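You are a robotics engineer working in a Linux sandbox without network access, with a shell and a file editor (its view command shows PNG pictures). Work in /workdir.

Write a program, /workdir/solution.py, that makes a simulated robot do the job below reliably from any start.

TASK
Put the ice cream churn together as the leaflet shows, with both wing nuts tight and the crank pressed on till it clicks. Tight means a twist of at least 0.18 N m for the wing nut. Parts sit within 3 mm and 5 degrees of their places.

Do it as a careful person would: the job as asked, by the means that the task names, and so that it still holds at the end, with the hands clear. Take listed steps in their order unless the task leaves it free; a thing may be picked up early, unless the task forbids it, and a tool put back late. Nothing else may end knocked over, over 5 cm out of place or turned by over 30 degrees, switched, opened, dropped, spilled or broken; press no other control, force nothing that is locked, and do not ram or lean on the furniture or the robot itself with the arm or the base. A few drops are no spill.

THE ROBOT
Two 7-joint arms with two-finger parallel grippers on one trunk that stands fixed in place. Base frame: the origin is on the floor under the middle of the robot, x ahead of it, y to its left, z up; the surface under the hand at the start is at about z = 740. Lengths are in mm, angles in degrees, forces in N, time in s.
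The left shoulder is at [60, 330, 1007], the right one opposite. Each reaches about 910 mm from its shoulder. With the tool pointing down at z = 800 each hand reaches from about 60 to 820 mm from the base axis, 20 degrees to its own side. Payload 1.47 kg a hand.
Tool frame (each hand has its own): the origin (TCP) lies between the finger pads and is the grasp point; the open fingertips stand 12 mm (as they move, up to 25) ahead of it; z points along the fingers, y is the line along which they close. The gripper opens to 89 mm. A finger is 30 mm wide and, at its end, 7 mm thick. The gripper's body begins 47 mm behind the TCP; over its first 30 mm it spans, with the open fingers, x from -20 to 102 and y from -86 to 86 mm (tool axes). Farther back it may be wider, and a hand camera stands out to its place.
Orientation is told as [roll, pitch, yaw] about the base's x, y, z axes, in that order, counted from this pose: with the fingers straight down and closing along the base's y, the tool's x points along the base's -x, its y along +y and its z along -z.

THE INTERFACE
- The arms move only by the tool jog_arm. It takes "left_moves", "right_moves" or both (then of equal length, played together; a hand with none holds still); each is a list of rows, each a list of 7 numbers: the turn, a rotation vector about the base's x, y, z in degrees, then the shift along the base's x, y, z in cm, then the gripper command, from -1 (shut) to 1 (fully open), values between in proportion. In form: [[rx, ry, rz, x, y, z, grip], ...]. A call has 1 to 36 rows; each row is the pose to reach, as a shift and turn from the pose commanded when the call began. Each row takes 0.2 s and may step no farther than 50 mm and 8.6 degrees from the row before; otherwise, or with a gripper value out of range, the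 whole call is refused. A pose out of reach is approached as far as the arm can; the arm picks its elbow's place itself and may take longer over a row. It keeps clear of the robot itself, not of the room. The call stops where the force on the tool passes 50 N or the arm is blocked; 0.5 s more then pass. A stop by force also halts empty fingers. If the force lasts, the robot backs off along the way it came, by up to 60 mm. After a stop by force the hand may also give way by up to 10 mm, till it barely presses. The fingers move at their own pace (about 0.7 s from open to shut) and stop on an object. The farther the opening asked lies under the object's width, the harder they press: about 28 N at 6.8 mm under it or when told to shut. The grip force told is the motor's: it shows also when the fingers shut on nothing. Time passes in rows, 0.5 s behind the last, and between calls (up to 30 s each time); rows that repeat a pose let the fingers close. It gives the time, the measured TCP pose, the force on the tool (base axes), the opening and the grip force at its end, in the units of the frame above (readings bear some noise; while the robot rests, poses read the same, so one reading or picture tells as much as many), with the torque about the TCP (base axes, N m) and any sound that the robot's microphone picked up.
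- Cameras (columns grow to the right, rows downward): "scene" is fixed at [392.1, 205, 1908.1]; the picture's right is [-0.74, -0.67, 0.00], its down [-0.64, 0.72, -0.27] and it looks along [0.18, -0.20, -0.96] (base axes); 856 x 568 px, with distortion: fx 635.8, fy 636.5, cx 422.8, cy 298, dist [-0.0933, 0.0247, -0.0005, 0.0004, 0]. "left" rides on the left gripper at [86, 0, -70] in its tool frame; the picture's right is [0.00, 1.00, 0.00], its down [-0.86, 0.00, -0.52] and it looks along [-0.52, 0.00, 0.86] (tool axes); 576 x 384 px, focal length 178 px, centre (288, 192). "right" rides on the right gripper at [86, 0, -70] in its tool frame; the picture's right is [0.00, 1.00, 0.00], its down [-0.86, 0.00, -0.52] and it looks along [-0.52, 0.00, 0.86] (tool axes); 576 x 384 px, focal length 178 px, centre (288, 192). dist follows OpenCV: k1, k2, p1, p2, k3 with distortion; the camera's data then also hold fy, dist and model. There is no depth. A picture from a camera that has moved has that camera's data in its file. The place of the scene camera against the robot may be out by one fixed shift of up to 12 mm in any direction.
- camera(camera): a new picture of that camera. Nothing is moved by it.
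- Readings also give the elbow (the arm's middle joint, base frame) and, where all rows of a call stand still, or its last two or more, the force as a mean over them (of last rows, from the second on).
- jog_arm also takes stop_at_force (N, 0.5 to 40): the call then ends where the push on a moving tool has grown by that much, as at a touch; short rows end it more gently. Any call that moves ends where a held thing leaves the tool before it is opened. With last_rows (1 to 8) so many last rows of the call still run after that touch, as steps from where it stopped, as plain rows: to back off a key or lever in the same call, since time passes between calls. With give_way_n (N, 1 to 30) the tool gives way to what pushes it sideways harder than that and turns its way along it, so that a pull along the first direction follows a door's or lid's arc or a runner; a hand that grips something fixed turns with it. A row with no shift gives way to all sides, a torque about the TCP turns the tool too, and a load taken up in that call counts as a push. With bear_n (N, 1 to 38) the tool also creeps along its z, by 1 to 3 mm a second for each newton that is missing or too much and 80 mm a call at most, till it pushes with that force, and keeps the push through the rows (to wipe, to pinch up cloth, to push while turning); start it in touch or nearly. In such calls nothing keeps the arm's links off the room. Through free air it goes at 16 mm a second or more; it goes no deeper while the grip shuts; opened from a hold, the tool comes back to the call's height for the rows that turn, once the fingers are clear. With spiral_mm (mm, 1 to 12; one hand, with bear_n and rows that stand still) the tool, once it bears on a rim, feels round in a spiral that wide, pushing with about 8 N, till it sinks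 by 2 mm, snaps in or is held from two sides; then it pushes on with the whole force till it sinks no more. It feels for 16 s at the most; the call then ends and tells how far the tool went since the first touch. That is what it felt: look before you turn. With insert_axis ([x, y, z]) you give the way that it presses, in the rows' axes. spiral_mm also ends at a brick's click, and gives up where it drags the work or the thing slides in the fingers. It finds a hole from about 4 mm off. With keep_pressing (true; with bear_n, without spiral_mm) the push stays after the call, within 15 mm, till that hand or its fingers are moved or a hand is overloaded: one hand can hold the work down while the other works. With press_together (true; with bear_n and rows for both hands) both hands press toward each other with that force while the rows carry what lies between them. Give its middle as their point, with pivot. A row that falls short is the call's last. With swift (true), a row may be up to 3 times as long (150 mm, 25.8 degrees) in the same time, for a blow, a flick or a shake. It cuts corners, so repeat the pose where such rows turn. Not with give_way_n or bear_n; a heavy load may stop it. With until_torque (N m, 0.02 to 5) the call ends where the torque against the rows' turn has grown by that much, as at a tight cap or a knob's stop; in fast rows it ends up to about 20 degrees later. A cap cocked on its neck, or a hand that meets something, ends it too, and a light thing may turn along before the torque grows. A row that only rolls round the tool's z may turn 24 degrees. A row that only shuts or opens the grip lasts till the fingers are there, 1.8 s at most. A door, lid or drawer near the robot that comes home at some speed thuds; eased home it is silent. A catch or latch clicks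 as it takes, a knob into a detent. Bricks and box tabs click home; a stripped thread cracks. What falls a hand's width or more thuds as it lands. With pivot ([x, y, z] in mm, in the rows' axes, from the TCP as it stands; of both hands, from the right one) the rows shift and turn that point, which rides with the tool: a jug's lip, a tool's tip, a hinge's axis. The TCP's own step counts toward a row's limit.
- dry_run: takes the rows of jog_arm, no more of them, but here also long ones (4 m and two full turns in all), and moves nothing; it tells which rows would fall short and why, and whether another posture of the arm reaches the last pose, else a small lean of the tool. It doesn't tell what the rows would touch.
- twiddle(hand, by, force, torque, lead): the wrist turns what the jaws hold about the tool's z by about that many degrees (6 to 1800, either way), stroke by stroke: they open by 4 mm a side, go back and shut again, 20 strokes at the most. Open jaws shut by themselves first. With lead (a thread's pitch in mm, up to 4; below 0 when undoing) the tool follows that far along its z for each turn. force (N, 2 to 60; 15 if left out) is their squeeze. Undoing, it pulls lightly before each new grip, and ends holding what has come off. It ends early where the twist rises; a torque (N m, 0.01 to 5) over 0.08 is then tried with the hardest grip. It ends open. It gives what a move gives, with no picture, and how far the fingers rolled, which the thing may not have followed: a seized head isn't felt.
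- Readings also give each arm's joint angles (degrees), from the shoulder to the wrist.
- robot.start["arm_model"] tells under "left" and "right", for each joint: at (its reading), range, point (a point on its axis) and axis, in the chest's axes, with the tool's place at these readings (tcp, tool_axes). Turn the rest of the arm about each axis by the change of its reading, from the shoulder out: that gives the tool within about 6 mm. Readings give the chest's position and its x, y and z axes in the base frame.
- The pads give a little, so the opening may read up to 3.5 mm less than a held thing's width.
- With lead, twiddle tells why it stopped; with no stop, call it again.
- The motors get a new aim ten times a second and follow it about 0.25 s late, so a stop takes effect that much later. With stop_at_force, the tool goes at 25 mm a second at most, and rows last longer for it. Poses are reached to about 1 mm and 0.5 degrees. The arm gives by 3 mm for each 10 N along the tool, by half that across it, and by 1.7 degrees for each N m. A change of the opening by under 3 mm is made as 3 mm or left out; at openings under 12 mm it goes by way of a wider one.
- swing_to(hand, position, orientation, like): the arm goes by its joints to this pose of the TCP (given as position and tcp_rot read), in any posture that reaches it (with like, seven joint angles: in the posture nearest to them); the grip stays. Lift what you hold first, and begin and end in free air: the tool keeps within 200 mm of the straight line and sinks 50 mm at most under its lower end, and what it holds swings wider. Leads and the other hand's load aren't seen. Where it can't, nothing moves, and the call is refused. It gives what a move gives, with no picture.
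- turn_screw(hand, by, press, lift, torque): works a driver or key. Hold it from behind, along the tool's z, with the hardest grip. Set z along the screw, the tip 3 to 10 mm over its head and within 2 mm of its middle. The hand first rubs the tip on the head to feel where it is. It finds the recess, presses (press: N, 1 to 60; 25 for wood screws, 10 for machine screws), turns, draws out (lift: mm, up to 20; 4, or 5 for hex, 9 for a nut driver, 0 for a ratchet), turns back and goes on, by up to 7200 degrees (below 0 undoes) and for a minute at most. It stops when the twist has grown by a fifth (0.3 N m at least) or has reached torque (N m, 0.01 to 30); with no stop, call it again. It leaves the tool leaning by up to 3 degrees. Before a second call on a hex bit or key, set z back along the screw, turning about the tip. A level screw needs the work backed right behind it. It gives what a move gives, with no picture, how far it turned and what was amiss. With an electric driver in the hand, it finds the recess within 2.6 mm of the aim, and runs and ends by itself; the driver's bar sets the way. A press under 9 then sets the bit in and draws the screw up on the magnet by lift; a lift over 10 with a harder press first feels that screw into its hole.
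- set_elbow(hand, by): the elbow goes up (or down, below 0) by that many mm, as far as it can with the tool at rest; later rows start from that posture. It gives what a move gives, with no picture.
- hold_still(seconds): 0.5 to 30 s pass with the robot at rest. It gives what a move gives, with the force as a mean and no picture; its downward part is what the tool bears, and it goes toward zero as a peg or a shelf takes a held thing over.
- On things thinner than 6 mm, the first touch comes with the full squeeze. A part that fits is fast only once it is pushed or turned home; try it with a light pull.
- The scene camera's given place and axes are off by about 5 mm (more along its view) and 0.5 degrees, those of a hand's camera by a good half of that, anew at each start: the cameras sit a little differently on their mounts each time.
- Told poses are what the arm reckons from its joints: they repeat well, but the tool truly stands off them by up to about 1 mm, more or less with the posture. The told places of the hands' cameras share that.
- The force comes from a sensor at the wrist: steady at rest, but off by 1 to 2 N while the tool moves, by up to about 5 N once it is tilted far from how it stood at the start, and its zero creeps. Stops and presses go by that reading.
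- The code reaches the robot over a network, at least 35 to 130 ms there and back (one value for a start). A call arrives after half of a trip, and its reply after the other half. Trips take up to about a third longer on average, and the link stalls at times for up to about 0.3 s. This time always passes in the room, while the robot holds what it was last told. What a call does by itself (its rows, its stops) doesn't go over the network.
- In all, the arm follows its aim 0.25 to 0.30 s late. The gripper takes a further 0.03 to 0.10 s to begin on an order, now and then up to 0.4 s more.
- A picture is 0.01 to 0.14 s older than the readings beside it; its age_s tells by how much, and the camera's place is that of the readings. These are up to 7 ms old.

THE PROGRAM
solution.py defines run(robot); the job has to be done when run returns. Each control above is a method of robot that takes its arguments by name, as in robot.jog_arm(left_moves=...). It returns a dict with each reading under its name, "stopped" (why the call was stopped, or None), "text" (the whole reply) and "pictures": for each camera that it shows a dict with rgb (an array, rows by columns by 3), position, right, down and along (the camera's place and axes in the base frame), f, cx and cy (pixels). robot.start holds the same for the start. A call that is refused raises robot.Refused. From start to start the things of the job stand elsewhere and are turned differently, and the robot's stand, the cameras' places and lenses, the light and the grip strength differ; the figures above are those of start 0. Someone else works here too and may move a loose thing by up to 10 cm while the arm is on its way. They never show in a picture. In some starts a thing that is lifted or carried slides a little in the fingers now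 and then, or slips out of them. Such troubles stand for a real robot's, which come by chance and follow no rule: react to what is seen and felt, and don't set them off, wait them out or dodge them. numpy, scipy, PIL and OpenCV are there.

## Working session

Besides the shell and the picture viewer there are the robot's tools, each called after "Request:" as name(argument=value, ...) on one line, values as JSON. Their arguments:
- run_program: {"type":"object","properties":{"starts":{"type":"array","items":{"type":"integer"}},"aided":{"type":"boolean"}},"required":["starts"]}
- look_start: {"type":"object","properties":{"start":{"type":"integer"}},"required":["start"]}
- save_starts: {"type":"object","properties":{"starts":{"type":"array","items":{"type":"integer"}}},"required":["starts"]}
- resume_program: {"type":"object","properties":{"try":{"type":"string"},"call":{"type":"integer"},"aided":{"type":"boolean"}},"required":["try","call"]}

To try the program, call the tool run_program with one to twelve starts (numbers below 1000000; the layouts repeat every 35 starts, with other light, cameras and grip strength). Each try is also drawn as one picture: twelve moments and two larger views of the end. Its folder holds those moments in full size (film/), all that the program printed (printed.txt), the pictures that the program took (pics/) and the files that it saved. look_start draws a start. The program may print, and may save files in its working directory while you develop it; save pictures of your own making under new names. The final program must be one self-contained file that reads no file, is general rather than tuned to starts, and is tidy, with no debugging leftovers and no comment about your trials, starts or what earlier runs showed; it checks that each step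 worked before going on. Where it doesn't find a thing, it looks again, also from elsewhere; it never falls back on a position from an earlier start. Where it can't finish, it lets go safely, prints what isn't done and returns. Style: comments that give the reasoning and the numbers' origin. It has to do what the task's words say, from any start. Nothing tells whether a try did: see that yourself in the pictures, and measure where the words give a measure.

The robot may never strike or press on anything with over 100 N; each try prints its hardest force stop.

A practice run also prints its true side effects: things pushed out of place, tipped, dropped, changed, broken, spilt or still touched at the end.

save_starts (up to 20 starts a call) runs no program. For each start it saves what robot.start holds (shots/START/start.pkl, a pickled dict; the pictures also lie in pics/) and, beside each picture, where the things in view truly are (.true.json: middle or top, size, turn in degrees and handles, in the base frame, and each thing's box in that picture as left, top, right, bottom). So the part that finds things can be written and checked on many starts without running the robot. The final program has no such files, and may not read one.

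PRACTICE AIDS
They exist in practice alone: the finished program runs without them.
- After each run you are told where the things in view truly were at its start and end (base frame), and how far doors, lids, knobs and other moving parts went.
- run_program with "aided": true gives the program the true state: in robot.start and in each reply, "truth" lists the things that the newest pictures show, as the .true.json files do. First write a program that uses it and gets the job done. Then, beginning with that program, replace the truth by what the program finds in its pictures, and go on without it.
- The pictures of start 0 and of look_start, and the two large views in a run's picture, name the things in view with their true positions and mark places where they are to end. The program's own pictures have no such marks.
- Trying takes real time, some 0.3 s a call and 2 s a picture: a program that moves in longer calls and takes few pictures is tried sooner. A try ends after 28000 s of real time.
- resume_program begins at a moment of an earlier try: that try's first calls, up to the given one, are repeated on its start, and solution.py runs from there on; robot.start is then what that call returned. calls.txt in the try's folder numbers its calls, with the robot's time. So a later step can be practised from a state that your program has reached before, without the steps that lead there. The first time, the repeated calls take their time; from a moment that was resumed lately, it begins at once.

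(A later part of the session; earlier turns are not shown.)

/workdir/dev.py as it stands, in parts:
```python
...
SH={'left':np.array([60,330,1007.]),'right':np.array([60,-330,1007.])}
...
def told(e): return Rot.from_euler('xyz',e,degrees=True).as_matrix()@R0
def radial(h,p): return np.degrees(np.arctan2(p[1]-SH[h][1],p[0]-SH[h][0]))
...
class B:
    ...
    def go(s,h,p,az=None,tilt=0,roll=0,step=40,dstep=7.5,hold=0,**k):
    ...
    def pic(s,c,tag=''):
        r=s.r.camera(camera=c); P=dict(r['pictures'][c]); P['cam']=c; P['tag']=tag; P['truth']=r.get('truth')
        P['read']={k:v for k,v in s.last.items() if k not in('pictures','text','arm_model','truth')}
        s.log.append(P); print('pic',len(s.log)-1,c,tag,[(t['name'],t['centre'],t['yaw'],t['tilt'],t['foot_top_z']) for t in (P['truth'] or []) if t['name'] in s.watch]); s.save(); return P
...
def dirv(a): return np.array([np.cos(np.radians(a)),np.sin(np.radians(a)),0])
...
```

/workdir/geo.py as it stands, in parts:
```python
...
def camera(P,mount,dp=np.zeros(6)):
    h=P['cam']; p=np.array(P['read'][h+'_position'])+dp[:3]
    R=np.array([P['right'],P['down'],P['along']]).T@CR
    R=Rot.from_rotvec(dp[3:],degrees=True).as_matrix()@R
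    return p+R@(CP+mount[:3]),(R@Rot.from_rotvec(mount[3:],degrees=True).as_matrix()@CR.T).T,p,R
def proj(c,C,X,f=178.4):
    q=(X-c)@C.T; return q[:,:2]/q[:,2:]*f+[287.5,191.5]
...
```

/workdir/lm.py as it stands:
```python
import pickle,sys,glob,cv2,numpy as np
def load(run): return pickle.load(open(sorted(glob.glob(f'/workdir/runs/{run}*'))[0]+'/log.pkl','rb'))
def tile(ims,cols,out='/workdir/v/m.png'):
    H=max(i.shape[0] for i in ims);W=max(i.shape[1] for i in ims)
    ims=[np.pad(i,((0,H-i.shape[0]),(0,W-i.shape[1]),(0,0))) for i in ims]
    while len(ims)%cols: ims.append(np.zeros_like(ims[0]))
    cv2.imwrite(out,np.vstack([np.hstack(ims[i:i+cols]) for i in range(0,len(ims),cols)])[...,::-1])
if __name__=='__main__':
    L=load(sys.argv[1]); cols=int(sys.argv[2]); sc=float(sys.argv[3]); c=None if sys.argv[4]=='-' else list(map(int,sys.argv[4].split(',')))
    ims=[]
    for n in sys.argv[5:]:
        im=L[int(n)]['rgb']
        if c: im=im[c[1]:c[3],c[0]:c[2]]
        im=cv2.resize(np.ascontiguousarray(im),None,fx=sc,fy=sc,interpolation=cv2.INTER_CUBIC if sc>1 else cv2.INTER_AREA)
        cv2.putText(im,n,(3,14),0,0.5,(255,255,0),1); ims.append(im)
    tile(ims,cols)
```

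```bash
cd /workdir; cat runs/018*/dev.txt | sed 's/, (.ice cream pail[^)]*)//; s/|M [^|]*//' | cut -c1-190 | tail -40; python3 lm.py 018 5 1 138,40,438,340 0 1 3 4 5 7 8 9 10 -1
```

```text
301 r go 749.8 -329.9 770.1|p 749.3 -329.7 769.7|a 179.3 -25.1 0.1|F -0.1 -0.8 0.6|o 43.7 0|J -8 45 8 97 -18 14 -166|e 1179|  
302 r grip 0|p 749.2 -329.8 769.5|a 179.3 -25.1 0.1|F 0.2 -0.8 0.7|o 23.5 28|J -8 45 8 97 -18 14 -166|e 1179|  
pic 1 right held [('crank', [757.0, -360.0, 752.0], -91.0, 90, [740.0, 764.0])]
304 r go 749.8 -329.9 820.1|p 749.7 -330.6 819.4|a 179.2 -25.1 0.0|F -0.1 -0.6 -0.1|o 23.5 28|J -14 40 16 97 -24 21 -163|e 1200|  
310 r go 600.0 -400.0 850.0|p 599.6 -400.8 849.5|a -0.1 0.1 0.2|F -0.2 -0.6 -0.1|o 23.5 28|J 11 23 -20 109 10 50 -14|e 1257|  
313 r go 621.9 -400.0 819.8|p 621.6 -399.1 819.5|a 0.5 64.8 -0.5|F 0.0 -1.1 -0.2|o 23.5 28|J -63 63 58 140 4 -60 -57|e 1114|  
pic 2 right turned [('crank', [642.0, -368.0, 813.0], 89.0, 1, [790.0, 835.0])]
315 r go 621.9 -400.0 775.8|p 621.5 -400.5 775.8|a 0.1 65.1 0.0|F 0.2 -0.9 0.0|o 23.5 28|J -61 71 53 136 -3 -62 -58|e 1071|  
316 r go 621.9 -400.0 766.8|p 622.0 -400.7 769.2|a 0.0 65.2 0.0|F 0.3 -1.0 1.1|o 23.5 28|J -60 72 52 135 -4 -63 -58|e 1065| stopped in row 1 (right hand): FORCE;  the row's line, as far alon
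pic 3 right down [('crank', [642.0, -369.0, 762.0], 89.0, 0, [740.0, 784.0])]
318 r grip 44|p 621.9 -400.7 769.1|a 0.0 65.2 0.0|F 0.0 -1.0 0.6|o 43.7 0|J -60 72 52 135 -4 -63 -58|e 1065|  
pic 4 right released [('crank', [642.0, -369.0, 762.0], 89.0, 0, [740.0, 784.0])]
319 r go 622.0 -400.7 839.2|p 621.5 -399.6 838.9|a 0.0 65.1 0.1|F 0.0 -0.9 0.4|o 43.7 0|J -64 60 60 141 6 -59 -55|e 1131|  
322 r go 640.0 -400.0 840.0|p 639.6 -399.8 838.9|a 0.2 -0.0 0.0|F -0.2 -0.2 0.5|o 43.7 0|J 18 33 -30 98 20 54 -20|e 1227|  
pic 5 right standing [('crank', [642.0, -369.0, 762.0], 89.0, 0, [740.0, 784.0])]
[ 641.44 -401.    740.  ] -1.0
328 r go 641.4 -401.0 829.6|p 640.8 -400.7 828.4|a -181.1 -0.4 0.2|F 0.0 -0.4 0.3|o 43.7 0|J 39 49 -59 96 46 63 146|e 1181|  
pic 6 right pre2 [('crank', [642.0, -369.0, 762.0], 89.0, 0, [740.0, 784.0])]
330 r go 641.4 -401.0 769.6|p 640.5 -400.2 768.0|a -180.9 -0.3 0.1|F 0.0 -0.5 0.5|o 43.7 0|J 37 54 -55 97 52 58 144|e 1154|  
331 r go 642.4 -401.8 771.1|p 641.2 -401.0 770.2|a -180.9 -0.4 0.1|F 0.0 -0.2 0.3|o 43.7 0|J 37 54 -56 97 52 58 144|e 1155|  
332 r grip 0|p 641.2 -401.0 770.1|a -180.9 -0.4 0.2|F -0.1 -0.4 0.4|o 23.9 28|J 37 54 -56 97 52 58 144|e 1155|  
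pic 7 right held2 [('crank', [642.0, -369.0, 762.0], 89.0, 0, [740.0, 784.0])]
333 r go 641.4 -401.0 829.6|p 640.9 -400.5 828.9|a -180.9 -0.3 0.2|F 0.3 -0.3 -0.3|o 23.9 28|J 39 49 -60 96 46 63 146|e 1180|  
339 r go 600.0 -300.0 980.0|p 599.9 -299.4 979.2|a 0.2 -0.2 -0.1|F 0.0 -0.5 -0.3|o 23.9 28|J 36 16 -38 98 10 69 -4|e 1277|  
342 r go 603.0 -94.5 973.6|p 602.9 -94.4 973.8|a 0.0 -0.2 -0.1|F 0.0 -0.3 -0.6|o 23.9 28|J 47 27 -31 84 14 73 15|e 1248|  
pic 8 right over [('crank', [603.0, -125.0, 966.0], -90.0, 0, [943.0, 988.0])]
344 r go 603.0 -94.5 951.6|p 603.1 -94.1 951.0|a 0.0 -0.2 -0.1|F 0.1 -0.1 -0.2|o 23.9 28|J 47 28 -31 87 14 70 14|e 1246|  
345 r go 602.9 -94.9 952.1|p 602.9 -94.4 951.9|a 0.0 -0.2 -0.1|F 0.2 -0.3 -0.3|o 23.9 28|J 47 28 -31 86 14 70 14|e 1246|  
pic 9 right near [('crank', [603.0, -124.0, 944.0], -90.0, 0, [922.0, 966.0])]
347 r bear|p 603.0 -94.5 938.1|a 0.0 -0.3 -0.0|F -0.1 -0.6 2.4|o 23.9 28|J 47 28 -30 88 15 68 14|e 1244|  
pic 10 right on [('crank', [603.0, -125.0, 930.0], -90.0, 0, [908.0, 952.0])]
349 r bear|p 602.9 -94.5 937.9|a 0.0 -0.0 0.1|F -1.1 -0.5 9.2|o 23.9 28|J 47 28 -30 88 15 68 14|e 1245|  
pic 11 right on [('crank', [603.0, -125.0, 930.0], -90.0, 0, [908.0, 952.0])]
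351 r bear|p 603.0 -94.5 937.6|a 0.0 0.2 0.1|F -5.4 -2.0 17.7|o 23.9 28|J 47 28 -30 89 15 67 14|e 1245|  
pic 12 right on [('crank', [603.0, -125.0, 930.0], -90.0, 0, [908.0, 952.0])]
353 r bear|p 603.0 -94.5 936.3|a -0.1 0.1 -0.2|F -11.5 -4.0 26.6|o 23.9 28|J 47 28 -30 88 15 68 14|e 1244|  {'heard': 'snap'}
pic 13 right on [('crank', [603.0, -125.0, 929.0], -90.0, 0, [907.0, 951.0])]
355 r grip 44|p 603.0 -94.5 936.1|a -0.1 -0.0 -0.3|F 0.1 -0.3 0.4|o 44.1 0|J 47 28 -30 88 14 68 15|e 1244|  
356 r go 603.0 -94.5 976.3|p 602.7 -95.1 959.2|a -0.1 -0.0 -0.3|F 0.2 -0.2 0.1|o 44.1 0|J 47 27 -30 86 14 71 15|e 1247|  
pic 14 right done [('crank', [603.0, -125.0, 929.0], -90.0, 0, [907.0, 951.0])]
```

View /workdir/v/m.png

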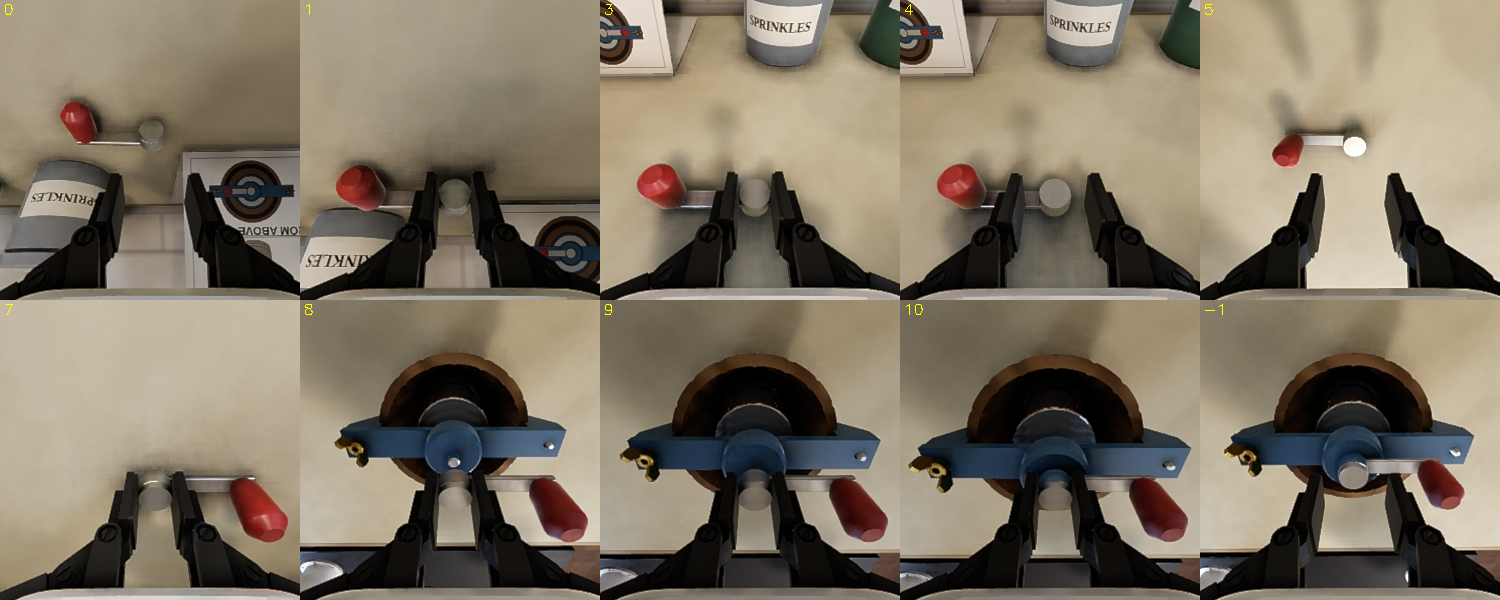

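```bash
cd /workdir
cat > solution.py <<'E'
import sys; sys.path.insert(0,'/workdir')
from dev import *
def run(robot):
    b=B(robot)
    for h,s in(('left',1),('right',-1)): b.go(h,[380,s*270,1000],0,25,hold=1)
    for h in SH: b.pic(h,'survey')
    for h,s in(('left',1),('right',-1)): b.go(h,[620,s*240,1000],0,25,hold=1)
    for h in SH: b.pic(h,'survey')
    b.go('right',[300,-480,1050],0,0)
    T={}
    for P in b.log:
        for t in P['truth']: T[t['name'],round(t['centre'][0]/8),round(t['centre'][1]/8)]=t
    for h,s in(('left',1),('right',-1)):
        for t in T.values():
            if t['name'] in('cream can','dasher','can lid','gear bridge','wing nut','crank') and s*(t['centre'][1]+.1)>0:
                p=np.array([*t['centre'][:2],935.]); az=radial(h,p); b.go(h,p-35*dirv(az),az,22,hold=1); b.pic(h,t['name'])
        b.go(h,[300,s*480,1050],0,0)
    b.pic('scene')
E
```

```text
(no output)
```

Request:
run_program(starts=[38,42,44,61,62,69], aided=true)

```text
start 38: the program ran to its end; ended at 42 s after 26 calls; force stops 0; side effects: none; picture: runs/019_start38/film.png
truly, at the start (base frame, mm): cream can middle [505.0, -25.0, 792.0], turned 39.0 degrees; dasher middle [760.0, 277.0, 809.0], turned 164.0 degrees; can lid middle [613.0, 159.0, 752.0], turned 155.0 degrees; gear bridge middle [734.0, -447.0, 761.0], turned -76.0 degrees; wing nut middle [468.0, -172.0, 747.0], turned -164.0 degrees; wing nut middle [464.0, -238.0, 747.0], turned 44.0 degrees; crank middle [670.0, -277.0, 752.0], turned 27.0 degrees; ice cream pail middle [655.0, -100.0, 816.0], turned -90.0 degrees
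truly, at the end (base frame, mm): cream can middle [505.0, -25.0, 792.0], turned 39.0 degrees; dasher middle [760.0, 277.0, 809.0], turned 164.0 degrees; can lid middle [613.0, 159.0, 752.0], turned 155.0 degrees; gear bridge middle [734.0, -447.0, 761.0], turned -76.0 degrees; wing nut middle [468.0, -172.0, 747.0], turned -164.0 degrees; wing nut middle [464.0, -238.0, 747.0], turned 44.0 degrees; crank middle [670.0, -277.0, 752.0], turned 27.0 degrees

start 42: the program ran to its end; ended at 46 s after 26 calls; force stops 0; side effects: none; picture: runs/019_start42/film.png
truly, at the start (base frame, mm): cream can middle [538.0, 189.0, 792.0], turned -35.0 degrees; dasher middle [452.0, -100.0, 809.0], turned 64.0 degrees; can lid middle [758.0, 152.0, 752.0], turned -8.0 degrees; gear bridge middle [695.0, -318.0, 761.0], turned 179.0 degrees; wing nut middle [667.0, -428.0, 747.0], turned -34.0 degrees; wing nut middle [531.0, -114.0, 747.0], turned 58.0 degrees; crank middle [796.0, -117.0, 752.0], turned -95.0 degrees; ice cream pail middle [655.0, -100.0, 816.0], turned -90.0 degrees
truly, at the end (base frame, mm): cream can middle [538.0, 189.0, 792.0], turned -35.0 degrees; dasher middle [452.0, -100.0, 809.0], turned 64.0 degrees; can lid middle [758.0, 152.0, 752.0], turned -8.0 degrees; gear bridge middle [695.0, -318.0, 761.0], turned 179.0 degrees; wing nut middle [531.0, -114.0, 747.0], turned 58.0 degrees; crank middle [796.0, -117.0, 752.0], turned -95.0 degrees

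start 44: the program ran to its end; ended at 40 s after 26 calls; force stops 0; side effects: none; picture: runs/019_start44/film.png
truly, at the start (base frame, mm): cream can middle [627.0, 149.0, 792.0], turned -166.0 degrees; dasher middle [797.0, 157.0, 809.0], turned 54.0 degrees; can lid middle [515.0, 28.0, 752.0], turned 75.0 degrees; gear bridge middle [737.0, -312.0, 761.0], turned -81.0 degrees; wing nut middle [450.0, -209.0, 747.0], turned 142.0 degrees; wing nut middle [581.0, -116.0, 747.0], turned -121.0 degrees; crank middle [516.0, -176.0, 752.0], turned 92.0 degrees; ice cream pail middle [705.0, -50.0, 816.0], turned -90.0 degrees
truly, at the end (base frame, mm): cream can middle [627.0, 149.0, 792.0], turned -166.0 degrees; dasher middle [797.0, 157.0, 809.0], turned 54.0 degrees; can lid middle [515.0, 28.0, 752.0], turned 75.0 degrees; gear bridge middle [737.0, -312.0, 761.0], turned -81.0 degrees; wing nut middle [450.0, -209.0, 747.0], turned 142.0 degrees; wing nut middle [581.0, -116.0, 747.0], turned -121.0 degrees; crank middle [516.0, -176.0, 752.0], turned 92.0 degrees

start 61: the program ran to its end; ended at 38 s after 26 calls; force stops 0; side effects: none; picture: runs/019_start61/film.png
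truly, at the start (base frame, mm): cream can middle [682.0, 217.0, 792.0], turned 168.0 degrees; dasher middle [487.0, 82.0, 809.0], turned 8.0 degrees; can lid middle [548.0, 231.0, 752.0], turned -144.0 degrees; gear bridge middle [759.0, -309.0, 761.0], turned -108.0 degrees; wing nut middle [579.0, -235.0, 747.0], turned 11.0 degrees; wing nut middle [397.0, -197.0, 747.0], turned 128.0 degrees; crank middle [433.0, -60.0, 752.0], turned -48.0 degrees; ice cream pail middle [655.0, 0.0, 816.0], turned -90.0 degrees
truly, at the end (base frame, mm): cream can middle [682.0, 217.0, 792.0], turned 168.0 degrees; dasher middle [487.0, 82.0, 809.0], turned 8.0 degrees; can lid middle [548.0, 231.0, 752.0], turned -144.0 degrees; gear bridge middle [759.0, -309.0, 761.0], turned -108.0 degrees; wing nut middle [579.0, -235.0, 747.0], turned 11.0 degrees; wing nut middle [397.0, -197.0, 747.0], turned 128.0 degrees; crank middle [433.0, -60.0, 752.0], turned -48.0 degrees

start 62: the program ran to its end; ended at 39 s after 26 calls; force stops 0; side effects: none; picture: runs/019_start62/film.png
truly, at the start (base frame, mm): cream can middle [575.0, 233.0, 792.0], turned -75.0 degrees; dasher middle [510.0, 347.0, 809.0], turned -130.0 degrees; can lid middle [436.0, -8.0, 752.0], turned 132.0 degrees; gear bridge middle [593.0, -312.0, 761.0], turned 165.0 degrees; wing nut middle [635.0, -223.0, 747.0], turned -34.0 degrees; wing nut middle [804.0, -225.0, 747.0], turned -66.0 degrees; crank middle [679.0, -142.0, 752.0], turned 167.0 degrees; ice cream pail middle [655.0, 50.0, 816.0], turned -90.0 degrees
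truly, at the end (base frame, mm): cream can middle [575.0, 233.0, 792.0], turned -75.0 degrees; dasher middle [510.0, 347.0, 809.0], turned -130.0 degrees; can lid middle [436.0, -8.0, 752.0], turned 132.0 degrees; gear bridge middle [593.0, -312.0, 761.0], turned 165.0 degrees; wing nut middle [635.0, -223.0, 747.0], turned -34.0 degrees; wing nut middle [804.0, -225.0, 747.0], turned -66.0 degrees; crank middle [679.0, -142.0, 752.0], turned 167.0 degrees

start 69: the program ran to its end; ended at 44 s after 26 calls; force stops 0; side effects: none; picture: runs/019_start69/film.png
truly, at the start (base frame, mm): cream can middle [510.0, 64.0, 792.0], turned -88.0 degrees; dasher middle [834.0, 467.0, 809.0], turned 110.0 degrees; can lid middle [547.0, 278.0, 752.0], turned 98.0 degrees; gear bridge middle [791.0, -150.0, 761.0], turned -85.0 degrees; wing nut middle [690.0, -53.0, 747.0], turned 157.0 degrees; wing nut middle [551.0, -214.0, 747.0], turned 76.0 degrees; crank middle [615.0, -97.0, 752.0], turned 89.0 degrees
truly, at the end (base frame, mm): cream can middle [510.0, 64.0, 792.0], turned -88.0 degrees; dasher middle [834.0, 467.0, 809.0], turned 110.0 degrees; can lid middle [547.0, 278.0, 752.0], turned 98.0 degrees; gear bridge middle [791.0, -150.0, 761.0], turned -85.0 degrees; wing nut middle [690.0, -53.0, 747.0], turned 157.0 degrees; wing nut middle [551.0, -214.0, 747.0], turned 76.0 degrees; crank middle [615.0, -97.0, 752.0], turned 89.0 degrees
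```

```bash
cd /workdir
python3 - <<'E'
from lm import *
ims=[]
for s in (38,44,69):
    L=load(f'019_start{s}'); ims+=[cv2.resize(p['rgb'],None,fx=.8,fy=.8,interpolation=cv2.INTER_AREA) for p in L[:4]]
tile(ims,4)
E
```

```text
(no output)
```

View /workdir/v/m.png

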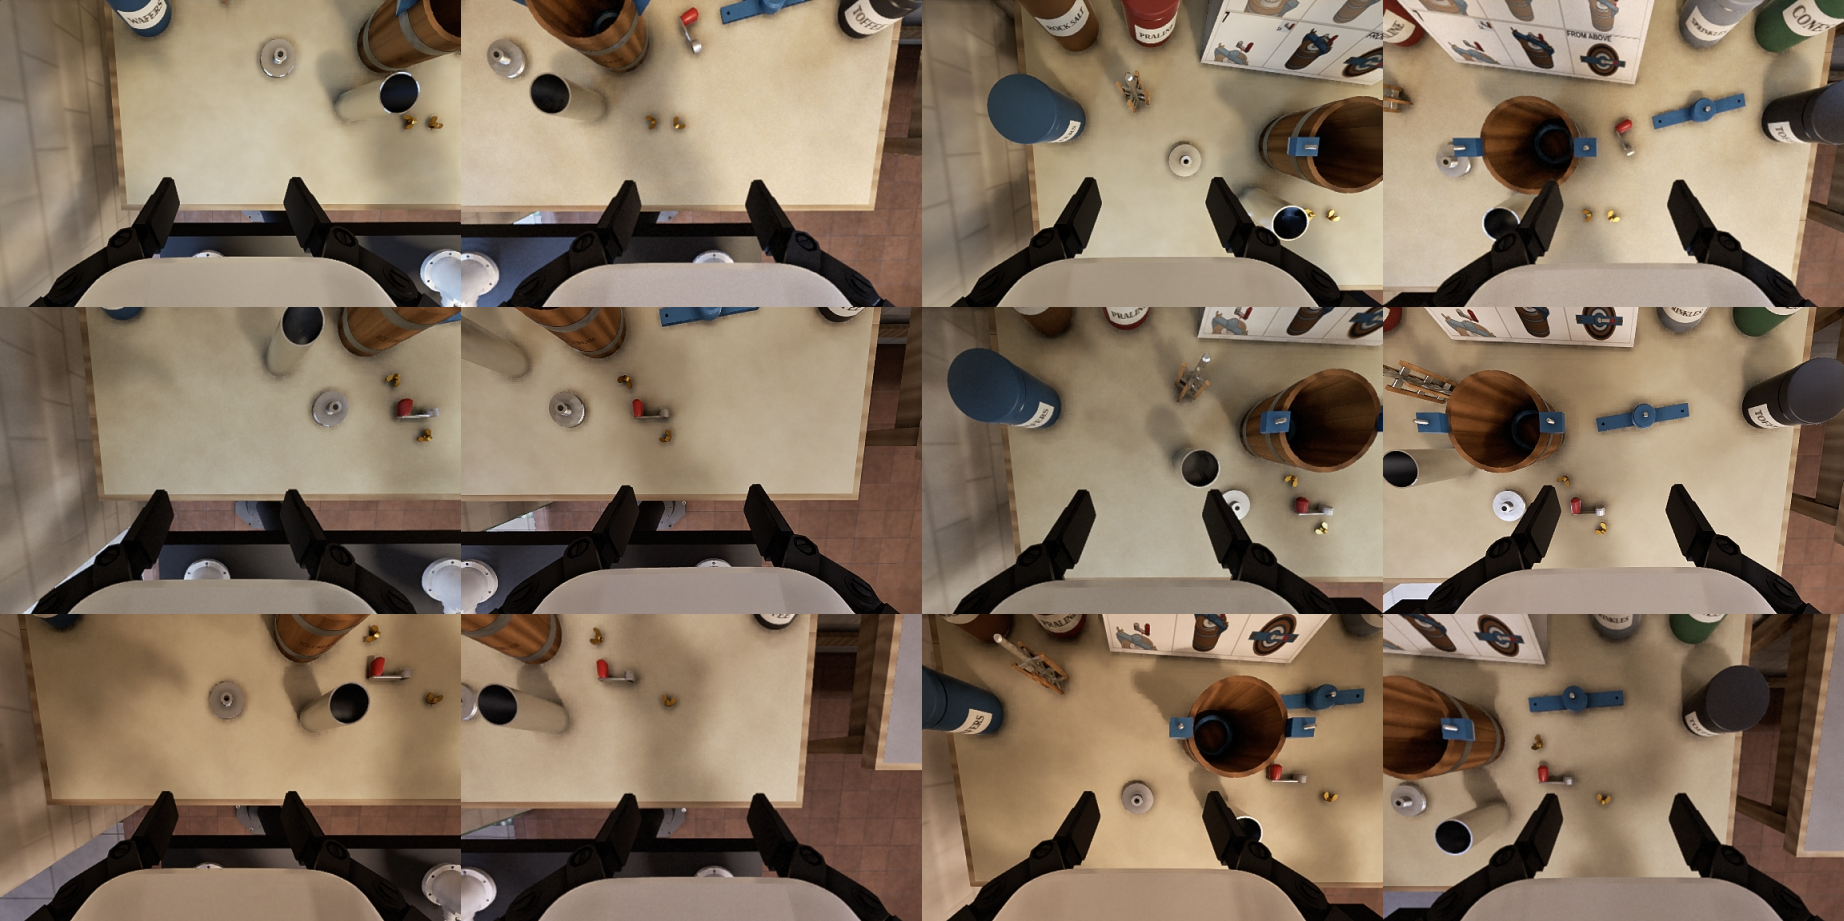

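```bash
cd /workdir; cat > src/10_geometry.py <<'E'
import cv2
import numpy as np
from scipy import ndimage
from scipy.spatial import ConvexHull
from scipy.spatial.transform import Rotation

TABLE = 740.0                       # height of the work top, from the robot's description
UP = np.array([0.0, 0.0, 1.0])


# ---------------------------------------------------------------- poses (4 x 4, mm and degrees)

def pose(turn=None, place=(0, 0, 0)):
    T = np.eye(4)
    T[:3, :3] = np.eye(3) if turn is None else turn
    T[:3, 3] = place
    return T


def spin(x=0.0, y=0.0, z=0.0):
    """Rotation matrix of a rotation vector."""
    return Rotation.from_rotvec([x, y, z], degrees=True).as_matrix()


def turn_of(R):
    """Rotation vector of a rotation matrix."""
    return Rotation.from_matrix(R).as_rotvec(degrees=True)


def inverse(T):
    return np.linalg.inv(T)


def apply(T, points):
    return np.asarray(points, float) @ T[:3, :3].T + T[:3, 3]


def shifted(T, by):
    return pose(T[:3, :3], T[:3, 3] + by)


def length(v):
    return np.linalg.norm(v, axis=-1)


def unit(v):
    return v / np.maximum(length(v), 1e-9)[..., None]


def azimuth(v):
    return np.degrees(np.arctan2(v[..., 1], v[..., 0]))


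def heading(angle):
    return spin(z=angle)[:, 0]


def wrap(angle, period=360.0):
    return (angle + period / 2) % period - period / 2


def lean(T):
    """Angle between a part's own z and the vertical."""
    return np.degrees(np.arccos(np.clip(T[2, 2], -1, 1)))


# ---------------------------------------------------------------- shapes made of convex solids

def lathe(profile, x=0.0, facets=36):
    """Corners of a solid of revolution about z, from (radius, height) pairs."""
    a = np.arange(facets) * 2 * np.pi / facets
    return np.vstack([np.c_[x + r * np.cos(a), r * np.sin(a), np.full(facets, z)]
                      for r, z in profile])


def slab(outline, thickness):
    """Corners of a plate in the x-z plane, from (x, z) pairs."""
    return np.array([[x, y, z] for x, z in outline for y in (-thickness / 2, thickness / 2)], float)


def block(xs, ys, zs):
    return np.array([[x, y, z] for x in xs for y in ys for z in zs], float)


def around(corners, count):
    """Copies of a solid, evenly spaced about z."""
    return [corners @ spin(z=360 * k / count).T for k in range(count)]


class Shape:
    """Convex solids, each given as (material, corners), with samples of their edges and faces.

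    Holes are (x, z, radius, side) of a rim in a face that looks up (side 1) or down (side -1).
    They show as edges but hide nothing.
    """

    def __init__(self, solids, holes=(), spacing=2.0):
        self.solids = [corners for _, corners in solids]
        self.corners = np.vstack(self.solids)
        self.middle = (self.corners.min(0) + self.corners.max(0)) / 2
        self.radius = length(self.corners - self.middle).max()
        self.planes, edges, faces = [], [], []
        for material, corners in solids:
            hull = ConvexHull(corners)
            self.planes.append(np.unique(hull.equations.round(5), axis=0))
            edges += self._edges(hull, spacing)
            faces += self._faces(hull, material, 2 * spacing)
        for x, z, radius, side in holes:
            for a in np.linspace(0, 360, max(12, int(2 * np.pi * radius / spacing)), False):
                edges.append(((x, 0, z) + radius * heading(a), heading(a + 90), side * UP, side * UP))
        self.edge, self.tangent, self.normal_a, self.normal_b = map(np.array, zip(*edges))
        self.face, self.face_normal, self.material = map(np.array, zip(*faces))
        # Where facets of a round surface meet there is no edge to be seen, save at the outline.
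        bend = (self.normal_a * self.normal_b).sum(1)
        self.sharp = (bend < 0.8) | (bend > 0.99999)
        self.skin = np.vstack([self.face, self.edge[self.sharp][::2]])
        self.aspects = {}

    @staticmethod
    def _edges(hull, spacing):
        found = []
        for f, neighbours in enumerate(hull.neighbors):
            for corner, g in enumerate(neighbours):
                a, b = hull.equations[[f, g], :3]
                if g > f and a @ b < 0.9999:
                    p, q = hull.points[np.delete(hull.simplices[f], corner)]
                    n = max(1, round(length(q - p) / spacing))
                    found += [(p + (q - p) * (k + 0.5) / n, unit(q - p), a, b) for k in range(n)]
        return found

    @staticmethod
    def _faces(hull, material, spacing):
        triangles = hull.points[hull.simplices]
        area = length(np.cross(triangles[:, 1] - triangles[:, 0], triangles[:, 2] - triangles[:, 0]))
        random = np.random.default_rng(0)
        chosen = random.choice(len(area), int(hull.area / spacing ** 2) + 1, p=area / area.sum())
        return [(random.dirichlet((1, 1, 1)) @ triangles[k], hull.equations[k, :3], material)
                for k in chosen]

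    def hides(self, points, eye, margin=-0.03):
        """Which points have a solid, grown by margin, between them and the eye."""
        hidden = np.zeros(len(points), bool)
        for planes in self.planes:
            near = points @ planes[:, :3].T + planes[:, 3] - margin
            far = planes[:, :3] @ eye + planes[:, 3] - margin
            crossing = near / np.where(near == far, 1e-9, near - far)
            enters = np.where(near > far, crossing, 0).max(1)
            leaves = np.where(near <= far, crossing, 1).min(1)
            hidden |= np.maximum(enters, 0) < np.minimum(leaves, 1)
        return hidden

    def depth(self, points):
        """How far points lie inside the shape; below 0, about how far outside."""
        return np.max([-(points @ p[:, :3].T + p[:, 3]).max(-1) for p in self.planes], axis=0)

    def visible_edges(self, eye):
        a = ((eye - self.edge) * self.normal_a).sum(1) > 0
        b = ((eye - self.edge) * self.normal_b).sum(1) > 0
        k = np.nonzero((a != b) | (a & self.sharp))[0]
        return k[~self.hides(self.edge[k], eye)]

    def visible_faces(self, eye):
        # Faces seen at a grazing angle lie so near the outline that their colour is mixed.
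        k = np.nonzero((unit(eye - self.face) * self.face_normal).sum(1) > 0.25)[0]
        return k[~self.hides(self.face[k], eye)]
E
cat > src/20_models.py <<'E'


# ---------------------------------------------------------------- the gripper

def tip_ahead(opening):
    """How far the fingertips stand ahead of the TCP: they swing on parallel links of 55 mm."""
    return np.sqrt(55 ** 2 - (opening / 2 - 8.2) ** 2) - 30.7


def finger_solids(opening):
    """Pad, back, and links of each finger in the tool frame, as measured in the pictures."""
    y, z = opening / 2, tip_ahead(opening)

    def across(outline, width):
        return slab(outline, width)[:, [1, 0, 2]]

    finger = [block((-14.8, 14.8), (y, y + 7.5), (z - 38, z)),
              across([(y + 7, z - 8), (y + 12, z - 10), (y + 18, z - 38), (y + 36, z - 58),
                      (y + 30, z - 69), (y + 4, z - 50)], 22),
              across([(y + 12, z - 36), (y + 21, z - 46), (y + 3, z - 46), (30, -80), (12, -80)], 38),
              across([(y + 22, z - 53), (y + 42, z - 60), (y + 20, z - 68), (52, -100), (30, -100)], 24)]
    return [solid * (1, side, 1) for side in (1, -1) for solid in finger]


HAND_BODY = [np.vstack([block((-25, 25), (-36, 36), (-47,)), block((-30, 30), (-52, 52), (-75,)),
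                        block((-38, 38), (-50, 50), (-150,))]),
             block((-56, -34), (-22, 22), (-115, -68))]                 # the box on its side
HAND_CAMERA = [block((70, 106), (-15, 15), (-92, -54)),
               slab([(30, -128), (30, -112), (80, -78), (88, -90)], 16)]
# The wrist's last bend sits 76 mm beside the tool's axis, on whichever side the arm chooses.
WRIST = lathe([(45, -150), (52, -185), (130, -200), (130, -300)], facets=16)


# ---------------------------------------------------------------- the parts of the churn
# All sizes were measured in close pictures. A part's origin is the middle of its foot.

STUD_X, STUD_TOP = 97.0, 151.3
PAIL_RIM, PAIL_MOUTH, PAIL_HEIGHT = 82.0, 74.0, 135.0

PAIL = Shape([("wood", lathe([(68, 0), (PAIL_RIM, PAIL_HEIGHT)]))]
             + [("blue", s) for s in around(slab([(77, 137), (112, 137), (112, 127), (77, 100)], 30), 2)]
             + [("steel", s) for s in around(lathe([(3, 137), (3, STUD_TOP)], STUD_X, 16), 2)],
             holes=[(0, PAIL_HEIGHT, PAIL_MOUTH, 1)], spacing=3)
CAN = Shape([("steel", lathe([(36, 0), (36, 105)]))], holes=[(0, 105, 33.4, 1)])
DASHER = Shape([("steel", lathe([(6, 0), (6, 138)], facets=16))]
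               + [("wood", s) for s in around(block((22, 31), (-3, 3), (0, 88)), 4)])
LID = Shape([("steel", lathe([(41, 0), (41, 11)])), ("steel", lathe([(14, 11), (14, 25)]))],
            holes=[(0, 25, 6.6, 1)])
BRIDGE = Shape([("blue", block((-112, 112), (-16, 16), (0, 8))),
                ("blue", lathe([(27, 0), (27, 26), (24, 30)])),
                ("steel", lathe([(5, 30), (5, 42)], facets=16))],
               holes=[(x, z, 3.8, side) for x in (-STUD_X, STUD_X) for z, side in ((8, 1), (0, -1))])
WING = slab([(6, 0.5), (17, 11), (17, 19.3), (14, 22.3), (8.7, 21.3), (5.5, 10)], 4)
NUT = Shape([("brass", s) for s in [lathe([(7, 0), (7, 10)], facets=24)] + around(WING, 2)],
            holes=[(0, 10, 3, 1), (0, 0, 3, -1)], spacing=1)
CRANK = Shape([("steel", lathe([(12, 0), (12, 17.5)], facets=24)),
               ("steel", block((0, 71), (-7.3, 7.3), (0, 4))),
               ("red", lathe([(8.4, 4), (11.3, 12), (12, 36.5), (5.6, 43.3)], 62, 24))],
              holes=[(0, 0, 5.3, -1)], spacing=1.5)
E
cat > t_over.py <<'E'
import sys; sys.path.insert(0,'src')
exec(open('src/10_geometry.py').read()+open('src/20_models.py').read())
from lm import *; from geo import camera,proj
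import dev
M={'right':np.array([-2.37,-.32,-1.2,.09,.42,.04]),'left':np.array([4.65,0,1.05,.17,.07,.49])}
def draw(P,items,crop,sc):
    c,C,p,R=camera(P,M[P['cam']]); im=cv2.resize(np.ascontiguousarray((255*(P['rgb']/255.)**.6).astype('u1')),None,fx=sc,fy=sc,interpolation=cv2.INTER_CUBIC)
    for S,T in items:
        T=pose(R,p) if T is None else T
        k=S.visible_edges(apply(inverse(T),c)); X=apply(T,S.edge[k]); X=X[(X-c)@C[2]>5]
        for u in (proj(c,C,X)+.5)*sc-.5: cv2.circle(im,tuple(int(round(v)) for v in u),1,(0,255,0),-1)
    return im[int(crop[1]*sc):int(crop[3]*sc),int(crop[0]*sc):int(crop[2]*sc)]
def hand(w): return Shape([('steel',s) for s in finger_solids(w)+HAND_BODY+HAND_CAMERA],spacing=3)
if __name__=='__main__':
    L=load('005'); ims=[]
    for i in (0,3): ims.append(draw(L[i],[(hand(L[i]['read']['right_opening']),None)],(40,200,340,384),2.6))
    T=pose(spin(z=-90),(655,0,740))
    ims.append(draw(L[17],[(PAIL,T)],(130,30,430,214),2.6))
    P=L[43]; r=P['read']; ims.append(draw(P,[(hand(r['right_opening']),pose(dev.told(r['right_tcp_rot']),r['right_position']))],(130,30,430,214),2.6))
    tile(ims,2)
E
python3 t_over.py
```

```text
(no output)
```

View /workdir/v/m.png

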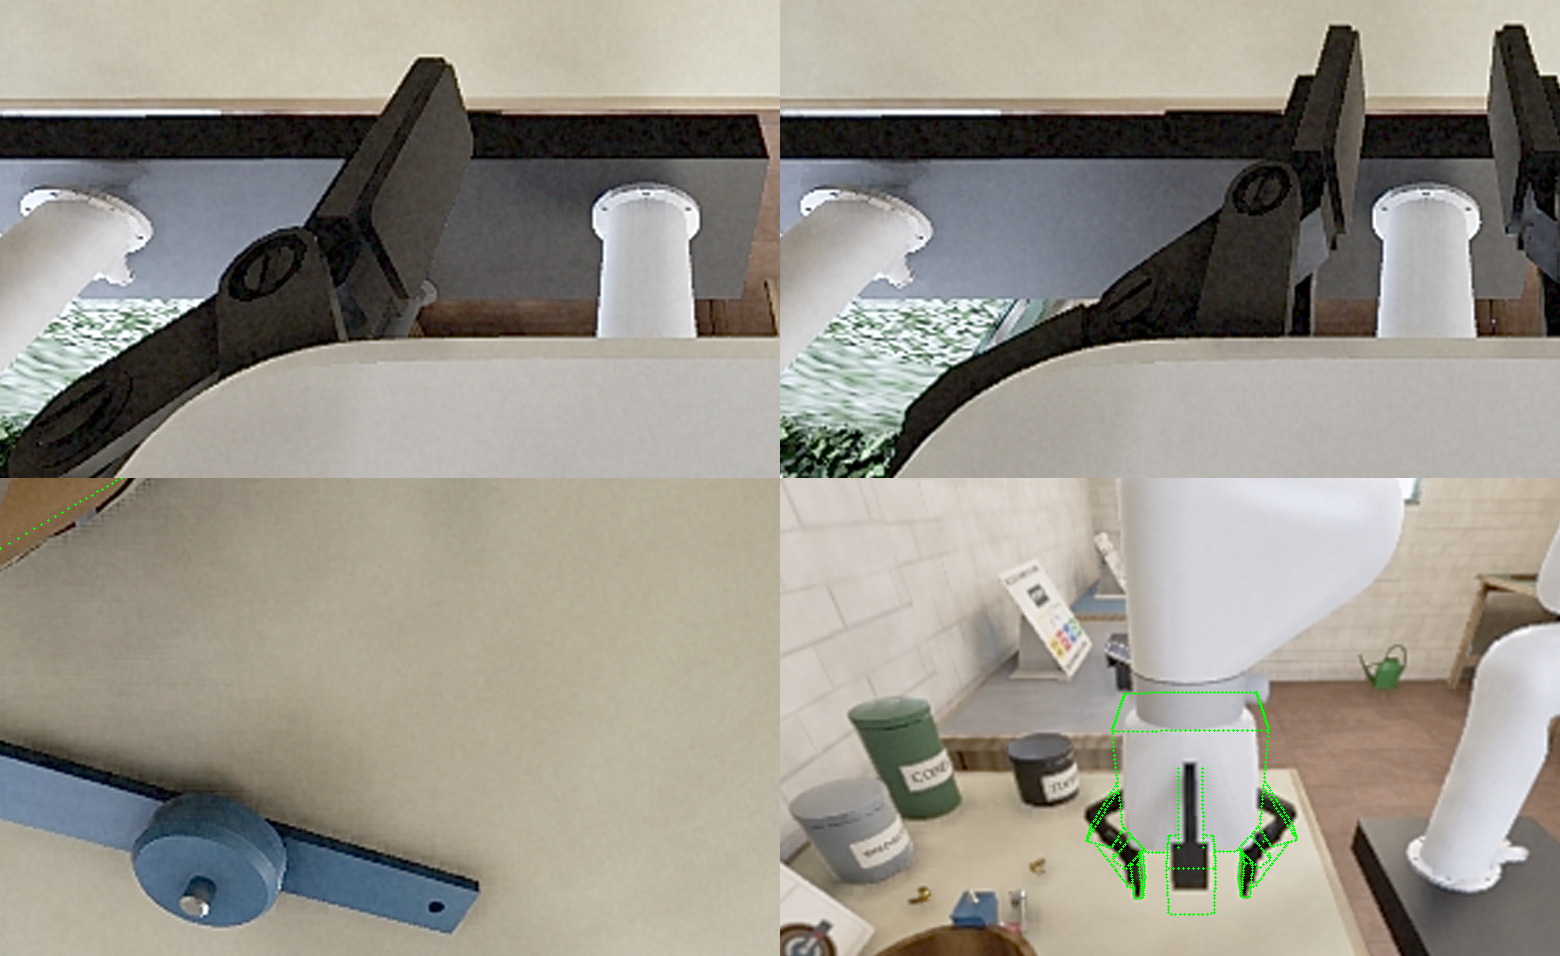

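```bash
cd /workdir; python3 - <<'E'
s=open('src/20_models.py').read()
a=s.index("    finger = [block"); b=s.index("    return [solid * (1")
s=s[:a]+'''    finger = [block((-14.8, 14.8), (y, y + 7.5), (z - 33, z)),
              across([(y + 7, z - 14), (y + 11, z - 15), (y + 19, z - 42), (y + 34, z - 60),
                      (y + 24, z - 69), (y + 3, z - 45), (y + 3, z - 33)], 24),
              across([(y + 6, z - 40), (y + 16, z - 39), (y + 20, z - 46), (32, -85), (12, -85)], 36),
              across([(y + 34, z - 59), (y + 20, z - 66), (y / 2 + 64, -85 + y / 5), (y / 2 + 50, -96),
                      (35, -96)], 24)]
'''+s[b:]
s=s.replace("WRIST = lathe([(45, -150), (52, -185), (130, -200), (130, -300)], facets=16)","WRIST = lathe([(48, -150), (128, -225), (128, -300)], facets=16)")
open('src/20_models.py','w').write(s)
s=open('t_over.py').read()
s=s.replace("+HAND_BODY+HAND_CAMERA","+HAND_BODY").replace("draw(L[17],[(PAIL,T)],(130,30,430,214),2.6)","draw(L[11],[(PAIL,T)],(60,0,560,306),1.56)").replace("(130,30,430,214),2.6))\n    tile","(205,100,355,192),5.2))\n    tile")
open('t_over.py','w').write(s)
E
python3 t_over.py
```

```text
(no output)
```

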